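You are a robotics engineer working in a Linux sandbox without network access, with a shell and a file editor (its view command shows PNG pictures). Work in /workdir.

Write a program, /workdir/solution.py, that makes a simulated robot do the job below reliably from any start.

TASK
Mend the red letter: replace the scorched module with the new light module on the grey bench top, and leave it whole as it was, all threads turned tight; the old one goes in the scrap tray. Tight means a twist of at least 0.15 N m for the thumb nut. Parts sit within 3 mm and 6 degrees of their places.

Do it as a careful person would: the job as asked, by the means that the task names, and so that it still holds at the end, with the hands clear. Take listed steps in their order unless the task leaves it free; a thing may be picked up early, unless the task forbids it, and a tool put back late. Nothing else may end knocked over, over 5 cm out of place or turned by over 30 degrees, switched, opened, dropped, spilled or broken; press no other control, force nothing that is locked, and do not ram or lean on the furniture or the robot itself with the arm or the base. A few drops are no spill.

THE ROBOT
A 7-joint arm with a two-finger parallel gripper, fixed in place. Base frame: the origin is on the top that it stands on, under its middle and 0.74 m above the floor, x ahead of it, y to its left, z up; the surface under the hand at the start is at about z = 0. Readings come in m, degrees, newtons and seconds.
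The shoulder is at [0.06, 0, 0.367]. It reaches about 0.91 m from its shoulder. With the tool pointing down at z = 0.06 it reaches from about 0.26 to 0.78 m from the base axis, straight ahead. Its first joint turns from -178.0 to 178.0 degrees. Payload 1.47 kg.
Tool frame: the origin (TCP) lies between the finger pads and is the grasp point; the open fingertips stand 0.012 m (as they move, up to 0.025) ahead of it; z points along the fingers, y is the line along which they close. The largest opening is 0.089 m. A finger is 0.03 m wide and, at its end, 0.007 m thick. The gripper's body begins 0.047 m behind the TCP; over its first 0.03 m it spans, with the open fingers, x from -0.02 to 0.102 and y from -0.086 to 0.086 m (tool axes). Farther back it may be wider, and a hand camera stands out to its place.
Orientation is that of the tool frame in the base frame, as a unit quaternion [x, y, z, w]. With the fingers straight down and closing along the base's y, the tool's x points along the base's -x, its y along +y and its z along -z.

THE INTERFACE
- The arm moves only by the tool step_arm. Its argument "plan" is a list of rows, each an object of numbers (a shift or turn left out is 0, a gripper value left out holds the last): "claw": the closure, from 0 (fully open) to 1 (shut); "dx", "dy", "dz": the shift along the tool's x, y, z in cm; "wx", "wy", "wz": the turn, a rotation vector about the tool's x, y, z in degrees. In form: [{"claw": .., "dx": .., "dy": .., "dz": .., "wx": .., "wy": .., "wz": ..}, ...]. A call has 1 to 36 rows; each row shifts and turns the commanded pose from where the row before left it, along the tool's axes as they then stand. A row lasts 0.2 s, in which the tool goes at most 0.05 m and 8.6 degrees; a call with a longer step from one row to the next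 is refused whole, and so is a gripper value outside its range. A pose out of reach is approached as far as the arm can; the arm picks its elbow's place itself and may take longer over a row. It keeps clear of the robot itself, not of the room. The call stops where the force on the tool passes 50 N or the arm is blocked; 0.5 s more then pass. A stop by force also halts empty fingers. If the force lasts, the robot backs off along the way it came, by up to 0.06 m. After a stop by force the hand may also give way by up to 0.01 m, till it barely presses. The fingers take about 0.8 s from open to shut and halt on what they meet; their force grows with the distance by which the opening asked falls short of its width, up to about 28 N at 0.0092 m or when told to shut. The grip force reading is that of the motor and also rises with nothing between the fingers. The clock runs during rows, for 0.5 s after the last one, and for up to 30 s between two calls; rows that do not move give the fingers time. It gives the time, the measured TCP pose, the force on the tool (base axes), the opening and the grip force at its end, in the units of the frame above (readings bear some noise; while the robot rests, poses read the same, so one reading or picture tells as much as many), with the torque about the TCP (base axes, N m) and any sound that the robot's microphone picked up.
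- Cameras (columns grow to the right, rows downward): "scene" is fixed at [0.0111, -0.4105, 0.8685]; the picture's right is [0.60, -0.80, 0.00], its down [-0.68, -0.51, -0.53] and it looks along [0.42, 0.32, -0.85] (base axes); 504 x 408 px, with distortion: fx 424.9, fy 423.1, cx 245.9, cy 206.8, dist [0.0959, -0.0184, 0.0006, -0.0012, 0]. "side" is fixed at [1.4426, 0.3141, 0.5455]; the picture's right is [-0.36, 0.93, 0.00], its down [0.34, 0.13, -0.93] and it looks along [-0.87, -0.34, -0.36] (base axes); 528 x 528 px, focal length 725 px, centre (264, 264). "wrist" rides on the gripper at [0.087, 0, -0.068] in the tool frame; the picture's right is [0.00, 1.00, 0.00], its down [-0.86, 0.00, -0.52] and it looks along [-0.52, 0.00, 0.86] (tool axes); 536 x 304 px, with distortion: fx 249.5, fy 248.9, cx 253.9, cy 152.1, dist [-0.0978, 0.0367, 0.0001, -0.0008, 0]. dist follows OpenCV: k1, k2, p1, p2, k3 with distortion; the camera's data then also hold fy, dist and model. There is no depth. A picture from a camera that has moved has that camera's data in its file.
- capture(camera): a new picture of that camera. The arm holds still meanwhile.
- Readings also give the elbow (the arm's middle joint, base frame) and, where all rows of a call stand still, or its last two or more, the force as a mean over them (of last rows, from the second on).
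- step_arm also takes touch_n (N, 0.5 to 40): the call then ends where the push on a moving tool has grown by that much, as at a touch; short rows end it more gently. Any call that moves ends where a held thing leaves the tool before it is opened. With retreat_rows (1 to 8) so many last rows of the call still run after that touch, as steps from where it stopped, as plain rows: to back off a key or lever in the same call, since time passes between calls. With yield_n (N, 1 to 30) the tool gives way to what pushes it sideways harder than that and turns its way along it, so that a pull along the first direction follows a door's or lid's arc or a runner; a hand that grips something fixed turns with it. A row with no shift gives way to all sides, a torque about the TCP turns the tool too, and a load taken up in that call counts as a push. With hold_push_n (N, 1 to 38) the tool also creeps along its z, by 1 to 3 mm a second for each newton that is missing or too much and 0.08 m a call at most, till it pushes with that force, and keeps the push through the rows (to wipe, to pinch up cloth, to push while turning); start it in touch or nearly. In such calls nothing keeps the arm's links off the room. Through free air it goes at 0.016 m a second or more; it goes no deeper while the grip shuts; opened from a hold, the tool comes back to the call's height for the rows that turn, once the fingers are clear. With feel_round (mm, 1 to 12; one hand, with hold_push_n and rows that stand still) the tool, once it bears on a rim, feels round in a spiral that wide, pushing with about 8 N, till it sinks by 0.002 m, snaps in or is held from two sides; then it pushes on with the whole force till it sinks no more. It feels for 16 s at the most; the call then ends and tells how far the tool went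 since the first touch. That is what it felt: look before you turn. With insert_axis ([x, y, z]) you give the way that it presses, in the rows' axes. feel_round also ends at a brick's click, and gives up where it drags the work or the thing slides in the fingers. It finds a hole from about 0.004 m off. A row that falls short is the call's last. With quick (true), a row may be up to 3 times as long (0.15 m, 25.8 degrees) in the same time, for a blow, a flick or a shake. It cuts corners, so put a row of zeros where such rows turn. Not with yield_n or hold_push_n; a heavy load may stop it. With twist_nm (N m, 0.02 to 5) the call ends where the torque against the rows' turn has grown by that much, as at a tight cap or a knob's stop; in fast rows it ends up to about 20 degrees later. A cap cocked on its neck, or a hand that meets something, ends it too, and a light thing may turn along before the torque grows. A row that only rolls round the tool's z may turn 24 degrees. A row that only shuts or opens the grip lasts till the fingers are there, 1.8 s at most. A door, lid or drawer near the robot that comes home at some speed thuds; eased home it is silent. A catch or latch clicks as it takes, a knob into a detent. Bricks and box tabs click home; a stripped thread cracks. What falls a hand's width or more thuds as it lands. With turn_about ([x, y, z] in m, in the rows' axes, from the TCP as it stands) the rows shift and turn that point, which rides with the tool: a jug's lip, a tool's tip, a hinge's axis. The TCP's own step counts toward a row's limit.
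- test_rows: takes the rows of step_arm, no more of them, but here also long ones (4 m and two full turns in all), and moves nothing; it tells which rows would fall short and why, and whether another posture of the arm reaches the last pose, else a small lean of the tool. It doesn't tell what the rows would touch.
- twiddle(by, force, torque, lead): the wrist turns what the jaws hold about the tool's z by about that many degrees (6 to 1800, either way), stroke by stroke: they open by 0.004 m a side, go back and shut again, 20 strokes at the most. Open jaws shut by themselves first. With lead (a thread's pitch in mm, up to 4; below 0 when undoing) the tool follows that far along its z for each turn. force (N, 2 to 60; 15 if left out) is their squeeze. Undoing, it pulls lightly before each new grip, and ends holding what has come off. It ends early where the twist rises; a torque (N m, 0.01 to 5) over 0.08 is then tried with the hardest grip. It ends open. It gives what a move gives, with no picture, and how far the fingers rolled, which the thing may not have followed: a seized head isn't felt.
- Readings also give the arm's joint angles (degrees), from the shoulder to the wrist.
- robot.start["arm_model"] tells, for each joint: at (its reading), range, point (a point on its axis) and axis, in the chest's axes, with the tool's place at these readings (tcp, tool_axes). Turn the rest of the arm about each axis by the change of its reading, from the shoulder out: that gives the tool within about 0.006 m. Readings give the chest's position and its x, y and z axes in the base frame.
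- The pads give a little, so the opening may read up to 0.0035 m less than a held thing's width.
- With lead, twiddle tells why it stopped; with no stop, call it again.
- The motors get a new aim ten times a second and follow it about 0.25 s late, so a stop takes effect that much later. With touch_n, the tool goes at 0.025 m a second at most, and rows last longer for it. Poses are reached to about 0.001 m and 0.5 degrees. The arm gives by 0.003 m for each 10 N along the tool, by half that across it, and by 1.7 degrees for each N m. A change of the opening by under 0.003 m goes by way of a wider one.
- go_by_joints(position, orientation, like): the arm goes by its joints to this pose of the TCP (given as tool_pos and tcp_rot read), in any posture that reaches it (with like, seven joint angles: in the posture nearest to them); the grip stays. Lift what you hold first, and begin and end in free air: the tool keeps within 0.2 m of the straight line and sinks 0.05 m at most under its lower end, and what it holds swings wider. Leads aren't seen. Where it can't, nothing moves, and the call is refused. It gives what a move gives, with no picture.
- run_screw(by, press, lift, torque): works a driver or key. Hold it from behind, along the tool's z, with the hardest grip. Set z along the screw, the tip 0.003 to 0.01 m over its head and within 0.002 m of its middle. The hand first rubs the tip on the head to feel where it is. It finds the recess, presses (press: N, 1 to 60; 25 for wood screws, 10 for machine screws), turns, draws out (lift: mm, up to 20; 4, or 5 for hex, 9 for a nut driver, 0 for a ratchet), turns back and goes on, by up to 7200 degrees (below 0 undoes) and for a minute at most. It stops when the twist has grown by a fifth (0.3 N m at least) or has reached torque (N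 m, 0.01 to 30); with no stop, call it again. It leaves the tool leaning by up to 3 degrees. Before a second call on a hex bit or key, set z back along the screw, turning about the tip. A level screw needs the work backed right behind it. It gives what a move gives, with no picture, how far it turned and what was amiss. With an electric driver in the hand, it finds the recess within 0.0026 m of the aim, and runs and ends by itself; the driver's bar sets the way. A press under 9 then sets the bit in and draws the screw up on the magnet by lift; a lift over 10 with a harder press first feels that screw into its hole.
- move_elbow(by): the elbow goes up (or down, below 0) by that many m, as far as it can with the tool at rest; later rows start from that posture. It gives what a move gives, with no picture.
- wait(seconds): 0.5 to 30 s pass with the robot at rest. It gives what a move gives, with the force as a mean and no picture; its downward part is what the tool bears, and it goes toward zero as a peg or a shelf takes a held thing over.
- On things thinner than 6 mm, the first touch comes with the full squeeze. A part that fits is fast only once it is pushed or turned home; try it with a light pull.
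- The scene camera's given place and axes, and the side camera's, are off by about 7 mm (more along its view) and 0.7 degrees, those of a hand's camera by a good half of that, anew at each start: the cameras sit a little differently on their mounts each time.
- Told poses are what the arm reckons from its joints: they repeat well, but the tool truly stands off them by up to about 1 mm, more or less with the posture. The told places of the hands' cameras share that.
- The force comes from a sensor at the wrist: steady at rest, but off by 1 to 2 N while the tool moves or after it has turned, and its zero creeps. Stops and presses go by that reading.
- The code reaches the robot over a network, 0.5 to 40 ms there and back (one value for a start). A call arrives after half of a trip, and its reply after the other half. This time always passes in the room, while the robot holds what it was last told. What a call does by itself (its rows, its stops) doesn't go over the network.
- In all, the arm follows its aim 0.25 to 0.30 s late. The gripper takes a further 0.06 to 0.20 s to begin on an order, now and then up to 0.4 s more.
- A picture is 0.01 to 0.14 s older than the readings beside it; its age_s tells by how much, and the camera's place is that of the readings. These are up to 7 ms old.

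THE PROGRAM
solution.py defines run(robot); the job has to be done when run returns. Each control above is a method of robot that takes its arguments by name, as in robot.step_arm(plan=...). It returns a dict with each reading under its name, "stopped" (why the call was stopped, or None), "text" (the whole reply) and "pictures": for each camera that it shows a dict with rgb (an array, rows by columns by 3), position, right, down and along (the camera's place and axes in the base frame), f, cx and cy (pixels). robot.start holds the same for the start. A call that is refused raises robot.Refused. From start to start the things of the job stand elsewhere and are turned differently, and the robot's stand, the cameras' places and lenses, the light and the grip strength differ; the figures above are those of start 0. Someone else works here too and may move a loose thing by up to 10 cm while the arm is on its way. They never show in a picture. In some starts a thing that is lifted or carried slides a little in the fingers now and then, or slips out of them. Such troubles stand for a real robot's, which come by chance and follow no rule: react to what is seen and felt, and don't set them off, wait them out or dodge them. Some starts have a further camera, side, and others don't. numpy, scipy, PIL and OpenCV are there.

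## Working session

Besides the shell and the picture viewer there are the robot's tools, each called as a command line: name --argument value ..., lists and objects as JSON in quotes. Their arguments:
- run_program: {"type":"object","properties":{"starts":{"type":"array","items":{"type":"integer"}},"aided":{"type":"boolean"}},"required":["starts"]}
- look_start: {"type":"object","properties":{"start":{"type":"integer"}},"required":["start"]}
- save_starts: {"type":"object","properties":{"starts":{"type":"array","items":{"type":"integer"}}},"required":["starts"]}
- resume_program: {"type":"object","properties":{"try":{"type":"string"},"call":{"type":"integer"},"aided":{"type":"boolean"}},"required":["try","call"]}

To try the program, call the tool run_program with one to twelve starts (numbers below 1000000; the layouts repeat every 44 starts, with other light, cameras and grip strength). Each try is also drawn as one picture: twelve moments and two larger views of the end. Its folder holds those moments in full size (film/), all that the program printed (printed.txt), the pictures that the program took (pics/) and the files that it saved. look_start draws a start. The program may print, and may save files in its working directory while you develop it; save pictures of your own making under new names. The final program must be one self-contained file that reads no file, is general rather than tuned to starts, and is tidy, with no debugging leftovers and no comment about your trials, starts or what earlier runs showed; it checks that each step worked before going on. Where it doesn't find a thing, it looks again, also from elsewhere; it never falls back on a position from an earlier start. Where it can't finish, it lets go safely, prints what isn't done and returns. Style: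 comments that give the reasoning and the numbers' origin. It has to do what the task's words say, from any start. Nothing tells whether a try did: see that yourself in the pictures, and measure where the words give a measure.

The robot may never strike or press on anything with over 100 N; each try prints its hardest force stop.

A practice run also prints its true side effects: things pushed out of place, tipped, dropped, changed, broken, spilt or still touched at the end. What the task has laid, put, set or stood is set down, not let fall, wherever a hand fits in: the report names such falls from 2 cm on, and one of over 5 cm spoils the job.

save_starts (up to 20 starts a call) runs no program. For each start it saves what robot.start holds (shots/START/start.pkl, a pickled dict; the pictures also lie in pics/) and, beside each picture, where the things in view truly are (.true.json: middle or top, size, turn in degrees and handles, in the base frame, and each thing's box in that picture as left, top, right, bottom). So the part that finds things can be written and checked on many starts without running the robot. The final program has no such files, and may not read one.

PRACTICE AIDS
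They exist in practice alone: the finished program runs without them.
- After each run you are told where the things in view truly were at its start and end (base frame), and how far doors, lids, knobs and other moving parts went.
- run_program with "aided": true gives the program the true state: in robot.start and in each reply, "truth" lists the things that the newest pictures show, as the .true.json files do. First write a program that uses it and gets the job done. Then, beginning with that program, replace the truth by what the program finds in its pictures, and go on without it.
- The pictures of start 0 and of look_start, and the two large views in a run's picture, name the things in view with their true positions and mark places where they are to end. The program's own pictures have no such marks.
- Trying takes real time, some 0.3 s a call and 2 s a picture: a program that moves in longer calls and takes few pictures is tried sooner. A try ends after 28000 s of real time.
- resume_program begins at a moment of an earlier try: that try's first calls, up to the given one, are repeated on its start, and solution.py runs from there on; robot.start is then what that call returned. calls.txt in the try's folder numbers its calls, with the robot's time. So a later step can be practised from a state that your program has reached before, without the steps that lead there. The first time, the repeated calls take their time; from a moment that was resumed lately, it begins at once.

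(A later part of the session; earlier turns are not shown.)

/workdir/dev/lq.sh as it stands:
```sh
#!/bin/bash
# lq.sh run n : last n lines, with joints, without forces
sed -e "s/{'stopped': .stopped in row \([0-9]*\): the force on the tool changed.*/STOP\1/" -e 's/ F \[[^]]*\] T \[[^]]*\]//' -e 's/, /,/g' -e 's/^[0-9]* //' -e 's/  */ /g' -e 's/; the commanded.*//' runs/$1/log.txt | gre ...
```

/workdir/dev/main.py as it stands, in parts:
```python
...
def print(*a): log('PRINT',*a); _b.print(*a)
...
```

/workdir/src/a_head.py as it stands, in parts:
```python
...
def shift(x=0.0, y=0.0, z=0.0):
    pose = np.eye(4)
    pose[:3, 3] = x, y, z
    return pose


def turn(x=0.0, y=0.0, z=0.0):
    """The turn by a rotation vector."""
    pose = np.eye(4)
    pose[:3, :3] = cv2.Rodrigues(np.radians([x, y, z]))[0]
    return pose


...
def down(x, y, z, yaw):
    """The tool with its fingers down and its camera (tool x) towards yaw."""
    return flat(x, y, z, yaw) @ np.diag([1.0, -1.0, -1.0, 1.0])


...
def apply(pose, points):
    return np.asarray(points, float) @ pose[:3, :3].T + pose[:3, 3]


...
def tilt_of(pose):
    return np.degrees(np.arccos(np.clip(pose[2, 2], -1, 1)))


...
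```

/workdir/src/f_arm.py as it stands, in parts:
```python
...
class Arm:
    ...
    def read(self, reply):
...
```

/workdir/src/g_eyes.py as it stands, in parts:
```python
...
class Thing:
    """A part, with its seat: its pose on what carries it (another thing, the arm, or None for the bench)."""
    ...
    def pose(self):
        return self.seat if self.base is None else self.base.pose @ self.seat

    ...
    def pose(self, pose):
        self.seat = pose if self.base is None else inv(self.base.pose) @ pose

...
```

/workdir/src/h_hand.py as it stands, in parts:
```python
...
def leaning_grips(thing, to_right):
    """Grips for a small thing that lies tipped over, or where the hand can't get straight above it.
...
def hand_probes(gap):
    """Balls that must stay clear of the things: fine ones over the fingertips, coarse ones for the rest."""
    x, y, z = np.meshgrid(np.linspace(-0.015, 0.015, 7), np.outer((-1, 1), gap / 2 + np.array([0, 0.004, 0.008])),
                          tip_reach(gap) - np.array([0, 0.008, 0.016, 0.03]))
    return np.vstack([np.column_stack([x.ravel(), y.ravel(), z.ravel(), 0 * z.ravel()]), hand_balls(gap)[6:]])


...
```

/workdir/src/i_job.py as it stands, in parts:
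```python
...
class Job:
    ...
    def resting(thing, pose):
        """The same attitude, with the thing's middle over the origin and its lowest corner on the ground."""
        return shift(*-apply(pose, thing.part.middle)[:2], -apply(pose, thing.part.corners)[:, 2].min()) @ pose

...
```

```bash
cd /workdir && grep -n "out of reach" runs/022_start72/log.txt | cut -c1-420 | head -12; grep -n "plan_joints\|plan_rows\|>> put_back_nut\|>> take_off_nut\|>> bring\|>> unscrew\|>> insert\|>> screw_down" runs/022_start72/log.txt | sed -n '1,400p' | grep -A3 "bring letter\|unscrew" | grep -v "^--" | cut -c1-150 | head -90
```

```text
1471:2168 #721 step touch_n=4 n=5 t1484 (199.5 -40.5 100.7 y59.6 t0.0) F [0.2, 0.0, -0.4] T [-0.02, 0.02, 0.02] g22.8/28 q [65, 25, -104, 174, -116, -27, 19] {'out of reach, approached as far as the arm can': "row 3 (row 3: the arm would meet the robot's body; short b
1582:2365 #782 step touch_n=4 n=5 t1611 (197.0 -39.7 109.2 y61.3 t0.0) F [-0.1, 0.1, -0.3] T [0.0, -0.02, 0.0] g22.4/28 q [78, 14, -111, 169, -141, -20, 48] {'out of reach, approached as far as the arm can': "row 1 (row 1: the arm would meet the robot's body; short b
1701:2567 #853 step n=7 t1757 (196.7 -40.0 108.2 y58.6 t0.0) F [-0.4, 0.0, -0.6] T [0.0, -0.08, 0.0] g22.4/28 q [76, 15, -111, 170, -137, -21, 45] {'out of reach, approached as far as the arm can': "row 4 (row 4: the arm would meet the robot's body; short b
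1711:2589 #859 step touch_n=4 n=4 t1769 (197.0 -40.4 110.1 y62.3 t0.1) F [-0.1, 0.1, -0.3] T [-0.02, -0.02, 0.0] g22.0/28 q [70, 28, -108, 174, -118, -31, 19] {'out of reach, approached as far as the arm can': "row 1 (row 1: the arm would meet the robot's body; short b
1828:2801 #928 step n=8 t1916 (196.6 -38.8 107.8 y55.5 t0.3) F [-0.4, 0.0, -0.5] T [0.0, -0.07, 0.01] g22.4/28 q [76, 14, -110, 169, -139, -20, 51] {'out of reach, approached as far as the arm can': "row 5 (row 5: the arm would meet the robot's body; short b
1838:2821 #934 step touch_n=4 n=6 t1929 (197.8 -39.2 109.9 y62.3 t0.0) F [-0.1, 0.0, -0.4] T [0.02, 0.0, -0.01] g22.4/28 q [70, 28, -108, 174, -118, -30, 19] {'out of reach, approached as far as the arm can': "row 1 (row 1: the arm would meet the robot's body; short b
95:64 >> unscrew thumb nut(302.5 -196.7 50.0 y179.9 t0.0)
98:65    plan_rows n36 cost 0.21 worst 0.00 opt 9 0.4s
139:259 >> bring letter(254.6 -114.2 -0.0 y179.9 t0.0)
141:261    plan_rows n32 cost 4.77 worst 3.51 opt 31 0.3s
142:262    plan_joints cost 1.67 worst 0.30 opt 28 h 0.17 [ -52.  -21.    0.  139.    0.   62. -142.] 1.0s
159:286 >> take_off_nut thumb nut(200.9 -39.4 50.0 y179.9 t0.0)
171:290 >> unscrew thumb nut(200.4 -39.5 50.0 y179.8 t0.0)
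173:290    plan_rows n36 cost 32.37 worst 30.15 opt 33 0.3s
174:291    plan_joints cost 12.39 worst 4.91 opt 17 h 0.17 [  48.   49. -100.  113. -131.  -82.  144.] 1.0s
267:676 >> bring letter(254.2 -113.6 -0.0 y179.8 t0.0)
269:677    plan_rows n8 cost 1.06 worst 0.82 opt 1 0.3s
286:689    plan_rows n3 cost 0.24 worst 0.00 opt 0 0.2s
289:693    plan_rows n3 cost 5.56 worst 3.37 opt 2 0.2s
1190:1583 >> bring letter(253.4 -114.4 -0.0 y-179.9 t0.0)
1192:1585    plan_rows n2 cost 1.22 worst 0.96 opt 1 0.1s
1197:1591 >> insert
1211:1606    plan_rows n24 cost 0.03 worst 0.00 opt 0 0.2s
1239:1631 >> bring letter(253.3 -113.7 -0.0 y-179.9 t0.0)
1241:1633    plan_rows n1 cost 2.84 worst 2.33 opt 0 0.1s
1242:1634    plan_joints cost 1.80 worst 0.00 opt 0 h 0.17 [-82.  48.  89. 121. 128. -69. 121.] 0.6s
1254:1654 >> insert
1293:1695 >> bring letter(253.7 -113.8 -0.0 y-179.8 t0.0)
1295:1699    plan_rows n1 cost 0.23 worst 0.13 opt 0 0.0s
1300:1704 >> insert
1312:1723 >> put_back_nut thumb nut(228.4 -214.3 10.0 y0.1 t0.0)
1339:1751 >> bring letter(254.0 -113.7 -0.0 y-179.9 t0.0)
1341:1754    plan_rows n36 cost 1.19 worst 0.79 opt 33 0.5s
1346:1766 >> insert
1353:1803 >> screw_down
1452:2133 >> bring letter(252.7 -112.2 -0.0 y180.0 t0.0)
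1454:2135    plan_rows n36 cost 32.01 worst 30.84 opt 0 0.4s
1455:2136    plan_joints cost 11.13 worst 6.70 opt 28 h 0.17 [  48.   50. -100.  114. -130.  -83.   54.] 1.2s
1469:2165 >> insert
1475:2171 >> unscrew thumb nut(199.1 -40.3 72.7 y90.0 t0.1)
1477:2171    plan_rows n24 cost 6.54 worst 1.94 opt 21 0.1s
1478:2172    plan_joints cost 8.05 worst 1.94 opt 21 h 0.17 [  72.   49. -123.  138. -140.  -78.   76.] 0.9s
1485:2176    plan_rows n24 cost 0.04 worst 0.00 opt 0 0.2s
1538:2239 >> unscrew thumb nut(198.7 -39.1 55.0 y5.5 t0.0)
1541:2241    plan_rows n24 cost 40.34 worst 37.05 opt 6 0.1s
1542:2242    plan_joints cost 14.36 worst 6.29 opt 23 h 0.17 [  48.   48.  -99.  113. -132.  -81.  139.] 1.2s
1572:2353 >> bring letter(252.6 -113.3 -0.0 y180.0 t0.0)
1574:2355    plan_rows n24 cost 10.53 worst 6.81 opt 18 0.1s
1575:2356    plan_joints cost 10.88 worst 6.81 opt 18 h 0.17 [  48.   50. -100.  114. -130.  -83.   53.] 1.2s
1580:2362 >> insert
1586:2368 >> unscrew thumb nut(197.0 -39.7 81.3 y91.3 t0.0)
1588:2368    plan_rows n12 cost 8.87 worst 3.74 opt 10 0.1s
1589:2369    plan_joints cost 8.29 worst 2.24 opt 10 h 0.17 [  72.   49. -123.  138. -140.  -78.   75.] 1.0s
1605:2384    plan_rows n24 cost 0.04 worst 0.00 opt 0 0.2s
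1661:2447 >> unscrew thumb nut(196.7 -39.4 54.9 y7.1 t0.0)
1664:2449    plan_rows n12 cost 46.25 worst 39.45 opt 3 0.0s
1665:2450    plan_joints cost 16.21 worst 7.67 opt 11 h 0.17 [  48.   48.  -99.  113. -132.  -81.  137.] 1.0s
1697:2560 >> bring letter(253.3 -112.1 -0.0 y-178.0 t0.0)
1699:2562    plan_rows n12 cost 13.03 worst 6.26 opt 9 0.1s
1700:2563    plan_joints cost 13.32 worst 6.26 opt 9 h 0.17 [  47.   50. -100.  114. -130.  -83.   51.] 1.0s
1702:2568    plan_joints cost 13.30 worst 6.26 opt 9 h 0.20 [  42.   51.  -98.  104. -130.  -87.   53.] 1.0s
1715:2592 >> unscrew thumb nut(196.6 -40.1 76.9 y92.3 t0.1)
1717:2592    plan_rows n12 cost 7.04 worst 2.35 opt 10 0.1s
1718:2593    plan_joints cost 8.49 worst 2.35 opt 10 h 0.17 [  71.   50. -123.  138. -140.  -78.   74.] 0.9s
1731:2602    plan_rows n24 cost 0.04 worst 0.00 opt 0 0.2s
1789:2672 >> unscrew thumb nut(196.0 -38.6 54.8 y-2.1 t0.0)
1792:2675    plan_rows n12 cost 46.61 worst 34.49 opt 7 0.1s
1793:2676    plan_joints cost 16.85 worst 8.36 opt 11 h 0.17 [  48.   48.  -99.  113. -132.  -81.  147.] 1.2s
1824:2794 >> bring letter(253.0 -110.8 -0.0 y-177.8 t0.0)
1826:2796    plan_rows n12 cost 13.92 worst 6.93 opt 9 0.1s
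1827:2797    plan_joints cost 14.18 worst 6.93 opt 9 h 0.17 [  47.   50. -100.  114. -130.  -83.   51.] 1.0s
1829:2802    plan_joints cost 14.15 worst 6.93 opt 9 h 0.20 [  42.   51.  -98.  104. -130.  -87.   54.] 0.9s
1842:2823 >> unscrew thumb nut(197.8 -39.2 82.0 y92.3 t0.0)
1844:2823    plan_rows n12 cost 6.45 worst 1.94 opt 10 0.1s
1845:2824    plan_joints cost 7.99 worst 1.94 opt 10 h 0.17 [  72.   49. -123.  138. -140.  -78.   75.] 0.8s
1859:2833    plan_rows n24 cost 0.04 worst 0.00 opt 0 0.2s
```

```bash
cd /workdir && sed -n '171,200p' runs/022_start72/log.txt | cut -c1-200; grep -n "#721\|#782" runs/022_start72/calls.txt | head; sed -n '719,723p' runs/022_start72/calls.txt | cut -c1-600; ls runs/022_start72 | head -20; cat dev/wrap.py
```

```text
290 >> unscrew thumb nut(200.4 -39.5 50.0 y179.8 t0.0)
290 >> grasp thumb nut(200.4 -39.5 50.0 y179.8 t0.0)
290    plan_rows n36 cost 32.37 worst 30.15 opt 33 0.3s
291    plan_joints cost 12.39 worst 4.91 opt 17 h 0.17 [  48.   49. -100.  113. -131.  -82.  144.] 1.0s
293 #85 step n=4 t182 (268.1 -121.0 170.6 y89.5 t0.3) F [0.02, 0.04, 0.04] T [-0.05, 0.0, -0.01] g36.4/0 q [-33, -30, 4, 173, 3, 37, -122] 
294 #86 go_b  t184 (418.0 -205.1 214.7 y50.0 t24.7) F [1.3, -0.3, 0.5] T [0.05, 0.2, -0.03] g36.4/0 q [-13, -10, -22, 158, -30, 7, -56] 
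296 #87 go_b  t186 (519.5 -210.1 241.9 y29.2 t41.3) F [2.1, -0.3, 0.8] T [0.05, 0.31, -0.04] g36.4/0 q [6, 9, -46, 143, -63, -22, 10] 
297 #88 go_b  t189 (510.9 -143.9 248.8 y1.2 t33.9) F [2.0, -0.1, 1.3] T [-0.02, 0.36, 0.04] g36.4/0 q [27, 28, -72, 128, -99, -50, 79] 
298 #89 go_b  t191 (406.8 -97.2 320.4 y-29.9 t0.2) F [0.7, 0.1, 0.5] T [-0.01, 0.1, -0.02] g36.4/0 q [48, 50, -100, 114, -131, -82, 144] 
302 #90 step n=19 t195 (199.5 -38.8 117.9 y-30.4 t0.3) F [0.82, -0.3, 0.19] T [0.03, 0.1, -0.01] g36.4/0 q [70, 38, -107, 174, -114, -40, 109] 
303 #91 cap wrist
303    confirm thumb nut (200.4 -39.5 50.0 y179.8 t0.0) -> (200.1 -40.2 50.0 y179.8 t0.0) share 0.88 
304 #92 step n=3 t196 (200.2 -40.2 112.8 y-30.4 t0.3) F [0.72, -0.25, 0.32] T [0.0, 0.09, 0.0] g36.4/0 q [68, 35, -106, 175, -113, -37, 106] 
306 #93 step touch_n=4 n=9 t199 (199.9 -39.8 78.5 y-30.3 t0.4) F [0.0, 0.0, 0.1] T [0.01, 0.01, 0.0] g36.4/0 q [52, 21, -91, 177, -99, -21, 91] 
306 >> shut_on
309 #94 step n=1 t200 (199.9 -39.7 78.5 y-30.3 t0.4) F [0.23, 0.24, 0.58] T [-0.01, 0.0, 0.02] g22.8/28 q [52, 21, -91, 177, -99, -21, 91] 
312 #95 step n=1 t201 (199.9 -39.7 78.5 y-30.3 t0.4) F [0.37, 0.36, 1.02] T [0.21, -0.09, -0.09] g22.8/28 q [52, 21, -91, 177, -99, -21, 91] 
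316 #96 step n=3 t202 (200.0 -40.5 78.3 y-0.3 t0.2) F [-2.1, -1.6, 2.0] T [0.05, -0.01, -0.02] g22.8/28 q [48, 14, -89, 176, -108, -14, 67] 
321 #97 step n=4 t204 (200.5 -40.1 77.8 y-30.3 t0.5) F [0.5, 1.0, 0.9] T [0.04, 0.0, -0.01] g22.8/28 q [51, 21, -90, 177, -99, -21, 90] 
328 #98 step n=4 t206 (200.4 -40.5 78.0 y30.1 t0.3) F [-0.8, -0.9, 0.6] T [-0.09, 0.06, 0.03] g22.8/28 q [42, 10, -82, 173, -117, -11, 47] 
334 #99 step n=5 t208 (200.3 -40.3 78.3 y-30.0 t0.3) F [-0.7, -0.1, 1.6] T [0.03, 0.02, 0.0] g22.8/28 q [51, 20, -91, 178, -98, -21, 88] 
340 #100 step n=4 t210 (200.5 -40.3 78.5 y30.0 t0.3) F [-0.9, 0.1, 2.2] T [0.0, 0.04, -0.03] g22.8/28 q [43, 11, -83, 173, -116, -12, 46] 
344 #101 step n=5 t212 (200.5 -40.0 78.6 y-30.2 t0.2) F [0.6, -0.3, 0.2] T [0.11, -0.08, -0.03] g22.8/28 q [51, 20, -91, 177, -100, -20, 90] 
349 #102 step n=4 t214 (200.4 -40.5 78.7 y30.1 t0.3) F [-1.8, 0.3, 4.0] T [-0.14, 0.01, 0.02] g22.8/28 q [44, 12, -83, 173, -116, -13, 46] 
353 #103 step n=5 t216 (200.6 -40.6 78.9 y-30.0 t0.1) F [1.8, -0.5, 1.3] T [0.01, -0.01, -0.01] g22.8/28 q [52, 21, -92, 178, -98, -21, 88] 
359 #104 step n=4 t218 (200.3 -40.5 79.0 y30.0 t0.0) F [-0.7, -0.6, 5.7] T [-0.01, 0.06, 0.01] g22.8/28 q [44, 11, -85, 174, -115, -12, 45] 
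364 #105 step n=5 t220 (199.9 -40.2 78.3 y-29.9 t0.4) F [-0.9, 0.6, 0.3] T [-0.04, -0.01, 0.01] g22.8/28 q [51, 22, -90, 177, -98, -22, 90] 
371 #106 step n=4 t222 (200.3 -39.7 78.4 y29.8 t0.2) F [-1.1, -1.1, 2.6] T [0.01, -0.02, -0.01] g22.8/28 q [45, 11, -86, 174, -114, -12, 44] 
376 #107 step n=5 t225 (200.2 -40.2 78.8 y-30.3 t0.4) F [0.1, 0.3, 1.1] T [-0.11, 0.13, 0.02] g22.8/28 q [51, 22, -91, 177, -98, -23, 89] 
381 #108 step n=4 t226 (200.0 -39.8 79.1 y30.1 t0.1) F [-0.8, -0.2, 0.1] T [0.04, -0.03, 0.0] g22.8/27 q [46, 12, -87, 174, -113, -13, 43] 
719 1481.5 s capture
720 1483.0 s step_arm
721 1484.1 s step_arm
722 1485.3 s step_arm
723 1486.9 s step_arm
calls.txt
film
film.png
log.txt
loose_0217.pkl
loose_0291.pkl
loose_0504.pkl
loose_0727.pkl
loose_0796.pkl
loose_0870.pkl
loose_0946.pkl
mount.pkl
pics
printed.txt
s_0003.pkl
s_0007.pkl
s_0009.pkl
s_0011.pkl
s_0015.pkl
s_0017.pkl

# ================= dev only
import pickle, time as _time, builtins as _b, traceback as _tb
np.set_printoptions(precision=2, suppress=True, linewidth=200)
_T0=_time.time(); _LOG=open('log.txt','w')
def log(*a): _b.print('%.0f'%(_time.time()-_T0),*a,file=_LOG,flush=True)
def ps(T): return 'None' if T is None else '(%.1f %.1f %.1f y%.1f t%.1f)'%(*(T[:3,3]*1000),yaw_of(T),min(tilt_of(T),180-tilt_of(T)))
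class Spy:
    def __init__(s,r): s.r=r; s.start=r.start; s.Refused=r.Refused; s.n=0; s.truth=r.start.get('truth'); s.last=r.start
    def __getattr__(s,name):
        def call(**kw):
            try: o=getattr(s.r,name)(**kw)
            except s.Refused as e: log('REFUSED',name,str(e)[:300],np.round(kw.get('like',0)),np.round(kw.get('position',0),3)); raise
            s.n+=1
            if o.get('truth'): s.truth=o['truth']
            if name=='capture':
                d=dict(o['pictures'][kw['camera']]); d.update(truth=o.get('truth'),tool_p=s.last['tool_pos'],tool_R=Rotation.from_quat(s.last['tcp_rot']).as_matrix(),gap=s.last['finger_gap'],cam=kw['camera'])
                pickle.dump(d,open('s_%04d.pkl'%s.n,'wb')); log('#%d cap'%s.n,kw['camera']); return o
            a={k:v for k,v in kw.items() if k not in('plan','orientation','position','like')}
            if 'plan' in kw: a['n']=len(kw['plan'])
            x={k:v for k,v in o.items() if v and k not in ('text','truth','pictures','stops so far','chest position','chest axes','elbow','joint angles','tcp_rot',"joints allow a turn about the tool's z of",'clock','tool_pos','ft_force','mean force','wrist_torque','finger_gap','finger_force') and not k.startswith('stopped in')}
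            if 'tool_pos' in o and name!='test_rows':
                s.last=o; T=shift(*o['tool_pos']); T[:3,:3]=Rotation.from_quat(o['tcp_rot']).as_matrix()
                log('#%d'%s.n,name[:4],' '.join('%s=%s'%kv for kv in a.items()),'t%.0f'%o['clock'],ps(T),'F',o.get('mean force',o['ft_force']),'T',o['wrist_torque'],'g%.1f/%.0f'%(o['finger_gap']*1e3,o['finger_force']),'q',[int(round(q)) for q in o['joint angles']],str(x).replace('the commanded pose now lies on the row','')[:110] if x else '')
            else: log('#%d'%s.n,name,a,str(x)[:400])
            return o
        return call
    def true(s,name):
        return [flat(t['centre'][0],t['centre'][1],t['foot_top_z'][0],t['yaw']) for t in s.truth if t['name']==name and 'centre' in t]
    def tr(s,*names):
        for t in s.truth or []:
            if 'centre' in t and any(n in t['name'] for n in names): log('   T',t['name'],t['centre'],t['yaw'],t['tilt'],t['foot_top_z'])
_fit=fit; _Q=0
def fit(views,shape,guess,*a,**k):
    p,q=_fit(views,shape,guess,*a,**k); _Q or log('   fit',[n for n,v in globals().items() if v is shape],ps(guess),'->',ps(p),'%.2f'%q); return p,q
def _trace(cls,name,fmt=None):
    f=getattr(cls,name)
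    def g(self,*a,**k):
        if fmt is None: log('>>',name,*[x.part.name+ps(x.pose if x.seat is not None else None) if hasattr(x,'part') else x.name for x in a if hasattr(x,'part') or hasattr(x,'name')])
        t=_time.time(); r=f(self,*a,**k)
        if fmt is not None: log('  ',name,fmt(self,a,r),'%.1fs'%(_time.time()-t))
        return r
    setattr(cls,name,g)
_trace(Arm,'plan_rows',lambda s,a,r:'n%d cost %.2f worst %.2f opt %s'%(len(a[0]),*r[:3]))
_trace(Arm,'plan_joints',lambda s,a,r:'cost %.2f worst %.2f opt %d h %.2f %s'%(*r[:3],a[2][0,0],np.round(r[4])))
_trace(Part,'search',lambda s,a,r:s.name+' '+' '.join('%.2f%s'%(x,ps(p)) for x,p in r[:3]))
_cal=calibrate
def calibrate(*a):
    m,p=_cal(*a); log('   mount',m[:3,3]*1e3,change(np.eye(4),m)[1],*map(ps,p)); pickle.dump(m,open('mount.pkl','wb')); return m,p
```

```bash
cd /workdir && dev/lq.sh 022_start41 22; echo; dev/lq.sh 022_start72 18; grep -rn "test_rows" runs/*/log.txt | head -5 | cut -c1-500; cat src/a_head.py | sed -n 1,103p
```

```text
 FOUND thumb nut (320.9 -365.4 64.9 y9.9 t0.0) tilt 180 mid [ 320.9 -365.36 57.91]
 T thumb nut [0.321,-0.366,0.057] -155.0 180 [0.05,0.064]
 T thumb nut [0.192,-0.339,0.017] 91.0 0 [0.01,0.024]
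>> fetch thumb nut(320.9 -365.4 64.9 y9.9 t0.0)
>> pick thumb nut(320.9 -365.4 64.9 y9.9 t0.0)
>> grasp thumb nut(320.9 -365.4 64.9 y9.9 t0.0)
#345 step n=1 t628 (329.1 -316.8 105.2 y80.7 t0.2) g36.9/0 q [-64,16,14,140,-9,24,-123] 
 plan_rows n144 cost 9.47 worst 0.00 opt 41 1.2s
#346 step n=9 t632 (324.9 -388.2 116.0 y99.8 t27.9) g36.9/0 q [-76,39,18,100,-2,69,-157] 
#347 step n=3 t633 (324.5 -385.6 110.6 y99.8 t27.9) g36.9/0 q [-76,39,18,100,-2,68,-157] 
#348 step touch_n=4 n=9 t635 (321.8 -369.6 79.5 y100.0 t28.2) g36.9/0 q [-75,41,18,104,-2,63,-157] 
>> shut_on
#349 step n=1 t636 (321.8 -369.6 79.4 y100.0 t28.2) g22.0/28 q [-75,41,18,104,-2,63,-157] 
#350 step n=1 t637 (321.8 -369.6 79.4 y100.0 t28.2) g22.0/28 q [-75,41,18,104,-2,63,-157] 
#351 step n=11 t640 (324.5 -387.3 114.7 y100.0 t28.2) g22.0/28 q [-76,39,18,100,-1,69,-158] 
>> put_aside thumb nut(323.6 -383.1 100.2 y9.9 t0.0)
>> set_down
>> set_down
>> let_go
#352 step touch_n=3 n=24 t642 (325.3 -387.9 81.4 y100.0 t28.2) g22.0/28 q [-75,43,18,99,-2,65,-158] STOP10
#353 step n=1 t643 (325.8 -387.5 81.3 y100.1 t28.2) g36.0/0 q [-75,43,18,99,-2,65,-158] 
#354 step n=5 t645 (328.1 -406.4 116.9 y100.0 t28.2) g36.4/0 q [-75,42,18,94,-2,72,-158] 

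>> grasp thumb nut(219.0 -58.9 65.0 y6.2 t0.0)
#970 step n=1 t2000 (218.8 -59.8 104.5 y-155.3 t0.3) g37.2/0 q [55,30,-96,170,-112,-33,-130] 
 plan_rows n144 cost 9.81 worst 0.25 opt 77 0.4s
#971 step n=9 t2003 (241.2 -56.4 115.4 y-174.1 t28.2) g37.2/0 q [52,66,-76,140,-126,-67,-76] 
#972 step n=3 t2004 (240.4 -56.9 111.2 y-173.5 t27.7) g37.2/0 q [51,66,-75,140,-126,-66,-77] 
#973 step n=3 t2006 (239.1 -56.5 111.1 y-174.1 t28.1) g37.2/0 q [51,66,-75,140,-126,-66,-76] 
#974 step touch_n=4 n=9 t2008 (222.7 -58.4 79.9 y-174.1 t28.1) g37.2/0 q [49,67,-70,142,-122,-61,-79] 
>> shut_on
#975 step n=1 t2009 (222.9 -58.2 80.0 y-173.8 t28.2) g22.4/28 q [49,68,-70,142,-121,-62,-80] 
#976 step n=1 t2010 (222.9 -58.2 80.0 y-173.8 t28.2) g22.4/28 q [49,68,-70,142,-121,-62,-80] 
#977 step n=10 t2013 (241.7 -56.4 115.3 y-174.0 t28.0) g22.4/28 q [51,66,-76,140,-127,-66,-76] 
>> put_aside thumb nut(237.8 -57.1 100.3 y6.1 t0.1)
>> set_down
>> set_down
>> let_go
#978 step touch_n=3 n=24 t2016 (241.7 -56.4 79.9 y-174.0 t28.0) g22.4/28 q [48,68,-70,138,-122,-63,-77] STOP11
#979 step n=1 t2017 (241.7 -56.3 79.9 y-174.0 t28.0) g36.4/0 q [48,68,-70,138,-122,-63,-77] 
#980 step n=5 t2018 (260.5 -54.2 115.0 y-174.0 t28.0) g36.4/0 q [50,66,-74,135,-127,-68,-73] 
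"""Mend the red letter.

The leaflet gives the stack, from the bottom: plaque with two studs, four light
modules in cradles, reflector plate, red shell, two thumb nuts. The program
takes it down to the modules, swaps the scorched one and builds it up again.

Lengths are in m, angles in degrees. A pose is a 4 x 4 matrix in the base frame.
"""
from collections import namedtuple
from functools import partial

import cv2
import numpy as np
from scipy import ndimage, optimize
from scipy.spatial.transform import Rotation


class Trouble(Exception):
    """A step that can't be finished."""


class Lost(Trouble):
    """The thing that was held has left the fingers."""


class OutOfReach(Trouble):
    """The arm can't make the move that was asked."""


# ---------------------------------------------------------------- poses

def shift(x=0.0, y=0.0, z=0.0):
    pose = np.eye(4)
    pose[:3, 3] = x, y, z
    return pose


def turn(x=0.0, y=0.0, z=0.0):
    """The turn by a rotation vector."""
    pose = np.eye(4)
    pose[:3, :3] = cv2.Rodrigues(np.radians([x, y, z]))[0]
    return pose


def flat(x, y, z, yaw):
    """The pose of a thing that lies level."""
    return shift(x, y, z) @ turn(z=yaw)


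def down(x, y, z, yaw):
    """The tool with its fingers down and its camera (tool x) towards yaw."""
    return flat(x, y, z, yaw) @ np.diag([1.0, -1.0, -1.0, 1.0])


def raised(pose, by):
    return shift(z=by) @ pose


def at_height(pose, z):
    return raised(pose, z - pose[2, 3])


def inv(pose):
    return np.linalg.inv(pose)


def apply(pose, points):
    return np.asarray(points, float) @ pose[:3, :3].T + pose[:3, 3]


def yaw_of(pose):
    return np.degrees(np.arctan2(pose[1, 0], pose[0, 0]))


def tilt_of(pose):
    return np.degrees(np.arccos(np.clip(pose[2, 2], -1, 1)))


def wrap(angle):
    return (angle + 180) % 360 - 180


def change(a, b):
    """The shift and the rotation vector, in base axes, that lead from a to b."""
    return b[:3, 3] - a[:3, 3], Rotation.from_matrix(b[:3, :3] @ a[:3, :3].T).as_rotvec(degrees=True)


def changed(pose, step, rotation=(0, 0, 0)):
    """The pose shifted, and turned about its own origin, in base axes."""
    new = turn(*rotation) @ pose
    new[:3, 3] = pose[:3, 3] + step
    return new


def norm(vectors):
    return np.linalg.norm(vectors, axis=-1)


def apart(a, b):
    """The level distance between two poses."""
    return norm(a[:2, 3] - b[:2, 3])
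```

```bash
cd /workdir && cat src/b_parts.py; sed -n 1,75p src/d_search.py; cat dev/main.py dev/inject.py
```

```text
# ---------------------------------------------------------------- the parts
# Sizes are measured on the parts. The letter's frame has its origin on the bench
# under the middle of the shell, x along the foot of the L and y up its stem.
# Each loose part has its origin in the middle of its underside.

# The middle lines of the L's two strokes meet here, and end as far on the other side of the origin.
BEND = (-0.048, -0.074)
PLAQUE_TOP = 0.010
PLAQUE_X, PLAQUE_Y = (-0.1038, 0.1004), (-0.125, 0.125)
BOARD_WIDTH, BOARD_TOP = 0.048, 0.013
# The edges of the board's two copper tracks, from the middle of the L's strokes.
TRACK_EDGES = (-0.0185, -0.0155, 0.0155, 0.0185)
STUDS = ((-0.048, 0.0824), (0.054, -0.074))
STUD_RADIUS, STUD_TOP = 0.003, 0.059
# Cradles: x, y and the direction of the long side.
CRADLES = ((-0.048, 0.038, 90), (-0.048, -0.018, 90), (-0.044, -0.074, 0), (0.011, -0.074, 0))
CRADLE_TOP = 0.017
MODULE_LENGTH, MODULE_WIDTH, MODULE_HEIGHT = 0.036, 0.018, 0.011
PLATE_SEAT, PLATE_WIDTH, PLATE_HEIGHT = 0.024, 0.044, 0.004
LENS_RADIUS, LENS_HOLE_RADIUS = 0.0055, 0.0075
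SHELL_WIDTH, SHELL_HEIGHT = 0.056, 0.040
SHELL_TOP = PLAQUE_TOP + SHELL_HEIGHT
NUT_WIDTH, NUT_HEIGHT, NUT_FACE_RADIUS = 0.023, 0.014, 0.0095
TRAY_LENGTH, TRAY_WIDTH, TRAY_HEIGHT, TRAY_FLOOR = 0.120, 0.090, 0.025, 0.004


def ell(width):
    """The outline of the L with strokes of this width."""
    (x, y), h = BEND, width / 2
    return np.array([(x - h, y - h), (h - x, y - h), (h - x, y + h),
                     (x + h, y + h), (x + h, h - y), (x - h, h - y)])


def rectangle(xs, ys):
    return np.array([(xs[0], ys[0]), (xs[1], ys[0]), (xs[1], ys[1]), (xs[0], ys[1])])


def oblong(length, width):
    return rectangle((-length / 2, length / 2), (-width / 2, width / 2))


def circle(x, y, radius, count=24):
    angles = np.linspace(0, 2 * np.pi, count, endpoint=False)
    return np.column_stack([x + radius * np.cos(angles), y + radius * np.sin(angles)])


def lifted(outline, z):
    return np.column_stack([outline, np.full(len(outline), z)])


class Shape:
    """A part as points on its edges, with the boxes that hide what is behind them."""

    def __init__(self, spacing):
        self.spacing = spacing
        self.points, self.tangents = np.zeros((0, 3)), np.zeros((0, 3))
        self.boxes, self.posts = [], []

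    def add(self, points, tangents):
        self.points = np.vstack([self.points, points])
        self.tangents = np.vstack([self.tangents, np.broadcast_to(tangents, points.shape)])
        return self

    def line(self, a, b):
        length = norm(b - a)
        count = max(1, int(length / self.spacing))
        return self.add(a + np.outer((np.arange(count) + 1) / (count + 1), b - a), (b - a) / length)

    def loop(self, outline, z):
        corners = lifted(outline, z)
        for a, b in zip(corners, np.roll(corners, -1, axis=0)):
            self.line(a, b)
        return self

    def ring(self, x, y, z, radius, count=16):
        spokes = circle(0, 0, 1, count)
        return self.add(lifted(spokes * radius + (x, y), z), lifted(spokes[:, ::-1] * (-1, 1), 0))

    def post(self, x, y, radius, low, high, count=6):
        """An upright cylinder, whose two edges depend on where it is seen from."""
        self.posts.append((np.array([x, y]), radius, np.linspace(low, high, count)))
        return self

    def solid(self, outline, low, high):
        """A rectangle as one box, or the L as its foot and its stem."""
        for far in (2, 4) if len(outline) == 6 else (2,):
            self.boxes.append((np.append(outline[0], low), np.append(outline[far], high)))
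        return self

    def block(self, outline, low, high):
        return self.loop(outline, low).loop(outline, high).solid(outline, low, high)

    def edges(self, eye):
        points, tangents = [self.points], [self.tangents]
        for middle, radius, heights in self.posts:
            away = eye[:2] - middle
            half = np.arccos(min(1.0, radius / norm(away)))
            for angle in np.arctan2(away[1], away[0]) + np.array([-half, half]):
                foot = middle + radius * np.array([np.cos(angle), np.sin(angle)])
                points.append([(*foot, z) for z in heights])
                tangents.append([(0, 0, 1)] * len(heights))
        return np.vstack(points), np.vstack(tangents)

    def distance(self, pose, points):
        """How far points are from the boxes; below 0 inside one."""
        points = apply(inv(pose), points)
        beyond = [np.maximum(low - points, points - high) for low, high in self.boxes]
        return np.min([norm(np.maximum(b, 0)) + np.minimum(b.max(-1), 0) for b in beyond], axis=0)

    def hides(self, pose, eye, points, grow):
        """Which points can't be seen from the eye, with the boxes grown by that much."""
        back = inv(pose)
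        eye, points = apply(back, eye), apply(back, points)
        rays = points - eye + 1e-12
        hidden = np.zeros(points.shape[:-1], bool)
        for low, high in self.boxes:
            a, b = (low - grow - eye) / rays, (high + grow - eye) / rays
            enter, leave = np.minimum(a, b).max(-1), np.maximum(a, b).min(-1)
            hidden |= (enter < leave) & (enter < 1) & (leave > 0)
        return hidden


def plaque_shape():
    """The plaque with its circuit board and studs."""
    shape = Shape(0.006).block(rectangle(PLAQUE_X, PLAQUE_Y), 0, PLAQUE_TOP)
    shape.loop(ell(BOARD_WIDTH), BOARD_TOP).solid(ell(BOARD_WIDTH), PLAQUE_TOP, BOARD_TOP)
    for x, y in np.add.outer(TRACK_EDGES, BEND):
        bend, *ends = lifted([(x, y), (x, -BEND[1]), (-BEND[0], y)], BOARD_TOP)
        shape.line(bend, ends[0]).line(bend, ends[1])
    for x, y in STUDS:
        shape.post(x, y, STUD_RADIUS, PLATE_SEAT + 0.008, STUD_TOP - 0.003)
        # The box lies just within the stud, so that it doesn't hide the stud's own edges.
        shape.solid(oblong(1.4 * STUD_RADIUS, 1.4 * STUD_RADIUS) + (x, y), BOARD_TOP, STUD_TOP)
    return shape


def plate_shape():
    shape = Shape(0.004).loop(ell(PLATE_WIDTH), PLATE_HEIGHT).solid(ell(PLATE_WIDTH), 0, PLATE_HEIGHT)
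    for x, y, _ in CRADLES:
        shape.ring(x, y, PLATE_HEIGHT, LENS_HOLE_RADIUS, 12)
    return shape


def tray_shape():
    outline, x, y = oblong(TRAY_LENGTH, TRAY_WIDTH), TRAY_LENGTH / 2, TRAY_WIDTH / 2
    shape = Shape(0.008).loop(outline, TRAY_HEIGHT).solid(outline, 0, TRAY_FLOOR)
    for side in (-1, 1):
        shape.solid(oblong(TRAY_FLOOR, TRAY_WIDTH) + (side * (x - TRAY_FLOOR / 2), 0), 0, TRAY_HEIGHT)
        shape.solid(oblong(TRAY_LENGTH, TRAY_FLOOR) + (0, side * (y - TRAY_FLOOR / 2)), 0, TRAY_HEIGHT)
    return shape


def module_shape(pads):
    """The upper face, with the copper pads at these places along it."""
    shape = Shape(0.002).loop(MODULE_OUTLINE, MODULE_HEIGHT).solid(MODULE_OUTLINE, 0, MODULE_HEIGHT)
    for x in pads:
        shape.loop(oblong(0.004, 0.010) + (x, 0), MODULE_HEIGHT)
    return shape


def module_box():
    """All twelve edges, for a module that may lie any way up."""
    shape = Shape(0.002).block(MODULE_OUTLINE, 0, MODULE_HEIGHT)
    for foot, top in zip(lifted(MODULE_OUTLINE, 0), lifted(MODULE_OUTLINE, MODULE_HEIGHT)):
        shape.line(foot, top)
    return shape


MODULE_OUTLINE = oblong(MODULE_LENGTH, MODULE_WIDTH)
PLAQUE, PLATE, TRAY = plaque_shape(), plate_shape(), tray_shape()
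SHELL = Shape(0.004).block(ell(SHELL_WIDTH), 0, SHELL_HEIGHT)
# Of the small parts only the upper face stands out in the hand's shadow.
MODULE, SOOTY_MODULE, MODULE_BOX = module_shape((-0.013, 0.013)), module_shape(()), module_box()
NUT = Shape(1).ring(0, 0, NUT_HEIGHT, NUT_FACE_RADIUS, 32).solid(oblong(NUT_WIDTH, NUT_WIDTH), 0, NUT_HEIGHT)


def tip_reach(gap):
    """How far the fingertips stand ahead of the TCP.

    They ride on links 0.055 long, which gives the stated 0.012 when open and 0.025 at most.
    """
    return np.sqrt(0.055 ** 2 - (gap / 2 - 0.009) ** 2) - 0.030


def finger_shape(gap):
    """The fingers and their knuckles in the tool's frame, as they block the wrist camera."""
    shape, tip = Shape(1), tip_reach(gap)
    for thick, short in ((0.009, 0), (0.014, 0.018), (0.035, 0.038)):
        for side in (-1, 1):
            across = sorted((side * gap / 2, side * (gap / 2 + thick)))
            shape.solid(rectangle((-0.015, 0.015), across), -0.06, tip - short)
    return shape


# ---------------------------------------------------------------- finding things by colour
# Each measure runs from 0 (no) to 1 (yes) and is a ratio, so that shade doesn't change it.

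def redness(rgb):
    """The shell reads 0.55, and about 0.2 where a lamp is mirrored in it."""
    r, g, b = np.moveaxis(rgb, -1, 0)
    return np.interp((r - 2 * g + b) / (r + g + b + 30), (0.03, 0.3), (0, 1))


def yellowness(rgb):
    """Tray, brass and lens read 0.3 to 0.45; the bench under a warm lamp up to 0.06."""
    r, g, b = np.moveaxis(rgb, -1, 0)
    return np.interp((1.4 * g - 0.4 * r - b) / (g + b + 20), (0.1, 0.25), (0, 1))


def brassiness(rgb):
    """Brass takes the blue out of whatever it mirrors: it reads 0.7 or more, the shell's top 0.35."""
    return np.interp(1 - (rgb[..., 2] + 1) / (rgb[..., 1] + 8), (0.35, 0.7), (0, 1))


def brownness(rgb):
    """Scorched plastic is 0.25 warmer than the greys round it, yet neither red nor yellow."""
    warmth = (rgb[..., 0] - rgb[..., 2]) / (rgb[..., 0] + rgb[..., 2] + 20)
    return np.interp(warmth - np.median(warmth), (0.05, 0.15), (0, 1)) * (1 - redness(rgb)) * (1 - yellowness(rgb))


def relief(rgb):
    """The brightness against that of the surroundings, as a logarithm."""
    grey = np.clip(rgb.mean(-1), 0, 255).astype(np.uint8)
    return np.log((grey + 5.0) / (cv2.medianBlur(grey, 45) + 5.0))


def paleness(rgb):
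    return np.interp(relief(rgb), (0.03, 0.25), (0, 1))


def darkness(rgb):
    return np.interp(-relief(rgb), (0.1, 0.4), (0, 1))


class Part:
    """A kind of thing: its edges, its outline and height, and the marks by which it is found from above.

    A mark is a measure that is high inside one outline and low from there out to a second.
    The part looks the same after a turn by period.
    """

    def __init__(self, name, shape, outline, height, period, marks):
        self.name, self.shape, self.height, self.period, self.marks = name, shape, height, period, marks
        self.corners = np.vstack([lifted(outline, 0), lifted(outline, height)])
        self.middle = np.array([0, 0, height / 2])
        self.small = norm(outline).max() < 0.03
        self.cell = 0.002 if self.small else 0.005
        self.radius = max(norm(outer).max() for _, _, outer in marks or [(None, None, outline)])

    def stencil(self, outline, yaw):
        half = int(self.radius / self.cell) + 1
        corners = apply(turn(z=yaw), lifted(outline, 0))[:, :2] / self.cell + half + 0.5
        fine = cv2.fillPoly(np.zeros((8 * half + 4,) * 2, np.float32), [np.int32(4 * corners)], 1)
        return cv2.resize(fine, None, fx=0.25, fy=0.25, interpolation=cv2.INTER_AREA)

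    def search(self, view, centre, half, count=4):
        """The likeliest (score, pose) within half of the centre, for a part that lies at its height."""
        points = level_grid(centre, half, self.cell, centre[2] + self.height)
        colours, seen = view.colours(view.project(points)), view.shows(points)
        evidence = [np.float32(measure(colours) * seen) for measure, _, _ in self.marks]
        yaws = np.arange(0, self.period, np.degrees(1.5 * self.cell / self.radius))
        scores = np.ones((len(yaws), *seen.shape), np.float32)
        for score, yaw in zip(scores, yaws):
            for image, (_, inner, outer) in zip(evidence, self.marks):
                inside = self.stencil(inner, yaw)
                around = np.maximum(self.stencil(outer, yaw) - inside, 0)
                kernel = inside / inside.sum() - around / around.sum()
                np.minimum(score, cv2.filter2D(image, -1, kernel, borderType=cv2.BORDER_REPLICATE), out=score)
        best, found = scores.max(0), []
for _c in (Job,Hand,Eyes):
    for _n in [n for n,v in vars(_c).items() if type(v).__name__=='function' and not n.startswith('_') and n not in ('on_stud','height_over','look_down','clearance','tool_for','steps','new_grip','confirm','still_there','places_aside','check_hold','back_off','forget','take_over','places_round')]: _trace(_c,_n)
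_run=run
def print(*a): log('PRINT',*a); _b.print(*a)
_blobs=blobs
def blobs(v,m,*a):
    r=_blobs(v,m,*a); log('   blobs',m.__name__,*[np.round(x*1e3) for x in r[:6]]); return r
def _fp(f):
    def g(v,point,solids):
        global _Q; _Q=1; r=f(v,point,solids); _Q=0; log('   fallen',len(v),np.round(point*1e3),ps(r[0]),'tilt %.0f share %.2f'%(tilt_of(r[0]),r[1])); return r
    return g
SIGNS={k:(c,_fp(f)) for k,(c,f) in SIGNS.items()}
_fl=Eyes.find_loose
def _fl2(s,thing):
    pickle.dump(([([n for n,v in globals().items() if v is sh][0],p) for sh,p in s.scene.solids(thing)],thing.part.name,thing.pose),open('loose_%04d.pkl'%s.arm.robot.n,'wb'))
    _fl(s,thing); log('   FOUND',thing.part.name,ps(thing.pose),'tilt %.0f'%tilt_of(thing.pose),'mid',apply(thing.pose,thing.part.middle)*1e3); s.arm.robot.tr(thing.part.name.replace('red ',''))
Eyes.find_loose=_fl2
_ch=Hand.check_hold
def _ch2(s):
    global _Q; _Q=1; a=s.thing.seat
    try: v=_ch(s)
    finally: _Q=0
    r=s.arm.robot; t=[x for x in r.true(s.thing.part.name.replace('red ','letter ')) if apart(x,s.thing.pose)<0.02] if r.truth else []
    log('   held',s.thing.part.name,'moved',*[np.round(x*k,1) for x,k in zip(change(a,s.thing.seat),(1e3,1))],'share %.2f'%_fit([v],s.thing.part.shape,s.thing.pose,FIXED,2)[1],ps(s.thing.pose),'true',*map(ps,t)); return v
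Hand.check_hold=_ch2
_cf=Eyes.confirm
def _cf2(s,v,t):
    global _Q; _Q=1; a=t.pose; r=_cf(s,v,t); _Q=0
    log('   confirm',t.part.name,ps(a),'->',ps(t.pose),'share %.2f'%_fit([v],t.part.shape,t.pose,LEVEL if not r else FIXED,6 if not r else 2,s.scene.solids(t))[1],'' if r else 'UNSEEN'); return r
Eyes.confirm=_cf2
def run(robot):
    try: _run(globals().get('Spy2',Spy)(robot))
    except Exception: log(_tb.format_exc()); _b.print(_tb.format_exc()[-300:])
    log('END')

# ======= dev: injected slips
_ST=dict(stage=-1,job=None)
_tr=Job.transfer
def _tr2(s,*a):
    _ST['stage']+=1; _ST['job']=s; return _tr(s,*a)
Job.transfer=_tr2
class Spy2(Spy):
    def __init__(s,r):
        Spy.__init__(s,r); s.rng=np.random.default_rng(int(np.sum(r.start['pictures']['wrist']['rgb'].astype(int)))+SEED)
        s.todo=set(s.rng.choice(STAGES,NDROP,replace=False).tolist()); log('INJECT',s.todo)
    def step_arm(s,**kw):
        call=Spy.__getattr__(s,'step_arm'); job=_ST['job']; rows=kw['plan']
        if job and job.hand.thing is not None and _ST['stage'] in s.todo and len(kw)==1 and len(rows)>4 and not any('claw' in r for r in rows) and s.last['finger_force']>15 and s.rng.random()<len(rows)/22:
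            s.todo.discard(_ST['stage']); k=int(s.rng.integers(2,len(rows)-1))
            rows=[dict(r) for r in rows[:k+2]]; rows[k].update(opening(s.last['finger_gap']+0.005))
            call(plan=rows+[{'dz':0.0}]*2); o=dict(call(plan=[opening(0)]))
            print('DROP',_ST['stage'],job.hand.thing.part.name,np.round(o['tool_pos'],3)); o['stopped']='the held thing left the tool'; return o
        return call(**kw)
```

```bash
cd /workdir && cat dev/ed.py; cat > /tmp/t1.py <<'E'
import glob
exec(''.join(open(f).read() for f in sorted(glob.glob('/workdir/src/[a-z]_*.py'))))
np.set_printoptions(precision=4,suppress=True)
for part,h in ((THUMB_NUT,NUT_HEIGHT),(LIGHT_MODULE,MODULE_HEIGHT)):
  t=Thing(part,None,shift(0.32,-0.36,h)@turn(x=180))
  gs=sorted(leaning_grips(t,True),key=lambda g:g.cost)
  for g in gs[:1]+gs[4:5]:
    t2=Thing(part,None,inv(g.pose))
    print(part.name,g.cost,tilt_of(t.pose@g.pose))
    for lean in LEANS:
        held=down(0,0,0,0)@turn(y=lean)@t2.seat
        r=Job.resting(t2,held); tool=r@g.pose
        p=hand_probes(0.05); d=apply(tool,p[:,:3])[:,2]-p[:,3]
        print('  ',lean,round(tilt_of(held)),d.min(),p[d.argmin()])
E
python /tmp/t1.py; grep -n "def distance_from" -A8 src/*.py
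```

```text
def sub(f,a,b):
    f='/workdir/'+f; s=open(f).read(); assert s.count(a)==1,(f,a,s.count(a)); open(f,'w').write(s.replace(a,b))
def between(f,a,b,new):
    f='/workdir/'+f; s=open(f).read(); i=s.index(a); j=s.index(b,i) if b else len(s); open(f,'w').write(s[:i]+new+s[j:])
thumb nut 9.399999999999999 152.0
   -50 102 -0.021576061493945364 [ 0.088  0.    -0.08   0.027]
   -40 112 -0.0015046931101771223 [ 0.015  -0.025   0.0226  0.    ]
   -28 124 0.0022837799966465913 [ 0.015  -0.025   0.0226  0.    ]
   -16 136 0.005972440958824567 [ 0.015  -0.025   0.0226  0.    ]
   0 152 0.010458267654358769 [-0.015  -0.025   0.0226  0.    ]
   16 168 0.005864702570676995 [-0.015  -0.025   0.0226  0.    ]
   28 180 0.0021002776215575877 [-0.015  -0.025   0.0226  0.    ]
thumb nut 10.300000000000002 164.0
   -50 114 -0.017202781721014825 [ 0.088  0.    -0.08   0.027]
   -40 124 0.001783896448885318 [ 0.015  -0.025   0.0226  0.    ]
   -28 136 0.004141970184356664 [ 0.015  -0.025   0.0226  0.    ]
   -16 148 0.006319019947393558 [ 0.015  -0.025   0.0226  0.    ]
   0 164 0.008777372995772241 [-0.015  -0.025   0.0226  0.    ]
   16 180 0.002286564281694929 [-0.015  -0.025   0.0226  0.    ]
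   28 168 0.0020557725373591754 [-0.015  -0.025   0.0226  0.    ]
light module 9.399999999999999 152.0
   -50 102 -0.01731319748665096 [ 0.088  0.    -0.08   0.027]
   -40 112 0.0024637862137042964 [ 0.015  -0.025   0.0226  0.    ]
   -28 124 0.005740880814769811 [ 0.015  -0.025   0.0226  0.    ]
   -16 136 0.00876707137642736 [ 0.015  -0.025   0.0226  0.    ]
   0 152 0.012185411423178652 [-0.015  -0.025   0.0226  0.    ]
   16 168 0.006390546449764414 [-0.015  -0.025   0.0226  0.    ]
   28 180 0.0016931316698359927 [-0.015  -0.025   0.0226  0.    ]
light module 10.300000000000002 164.0
   -50 114 -0.01604360368246999 [ 0.088  0.    -0.08   0.027]
   -40 124 0.002835844262970219 [ 0.015  -0.025   0.0226  0.    ]
   -28 136 0.0050234071403296235 [ 0.015  -0.025   0.0226  0.    ]
   -16 148 0.006991423020674761 [ 0.015  -0.025   0.0226  0.    ]
   0 164 0.009127123264675269 [-0.015  -0.025   0.0226  0.    ]
   16 180 0.002286564281694929 [-0.015  -0.025   0.0226  0.    ]
   28 168 0.004494809878076468 [-0.015  -0.025   0.0226  0.    ]
src/d_search.py:109:def distance_from(solids, points):
src/d_search.py-110-    """How far points are from the bench and from the solids."""
src/d_search.py-111-    return np.min([points[..., 2], *(shape.distance(pose, points) for shape, pose in solids)], axis=0)
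src/d_search.py-112-
src/d_search.py-113-
src/d_search.py-114-def blobs(views, measure, centre, half, solids):
src/d_search.py-115-    """Places that have the colour from every side and aren't part of a known solid; the largest first."""
src/d_search.py-116-    points = np.stack([level_grid(centre, half, 0.0025, z) for z in np.arange(-0.02, 0.1, 0.004)])
src/d_search.py-117-    coloured = []
```

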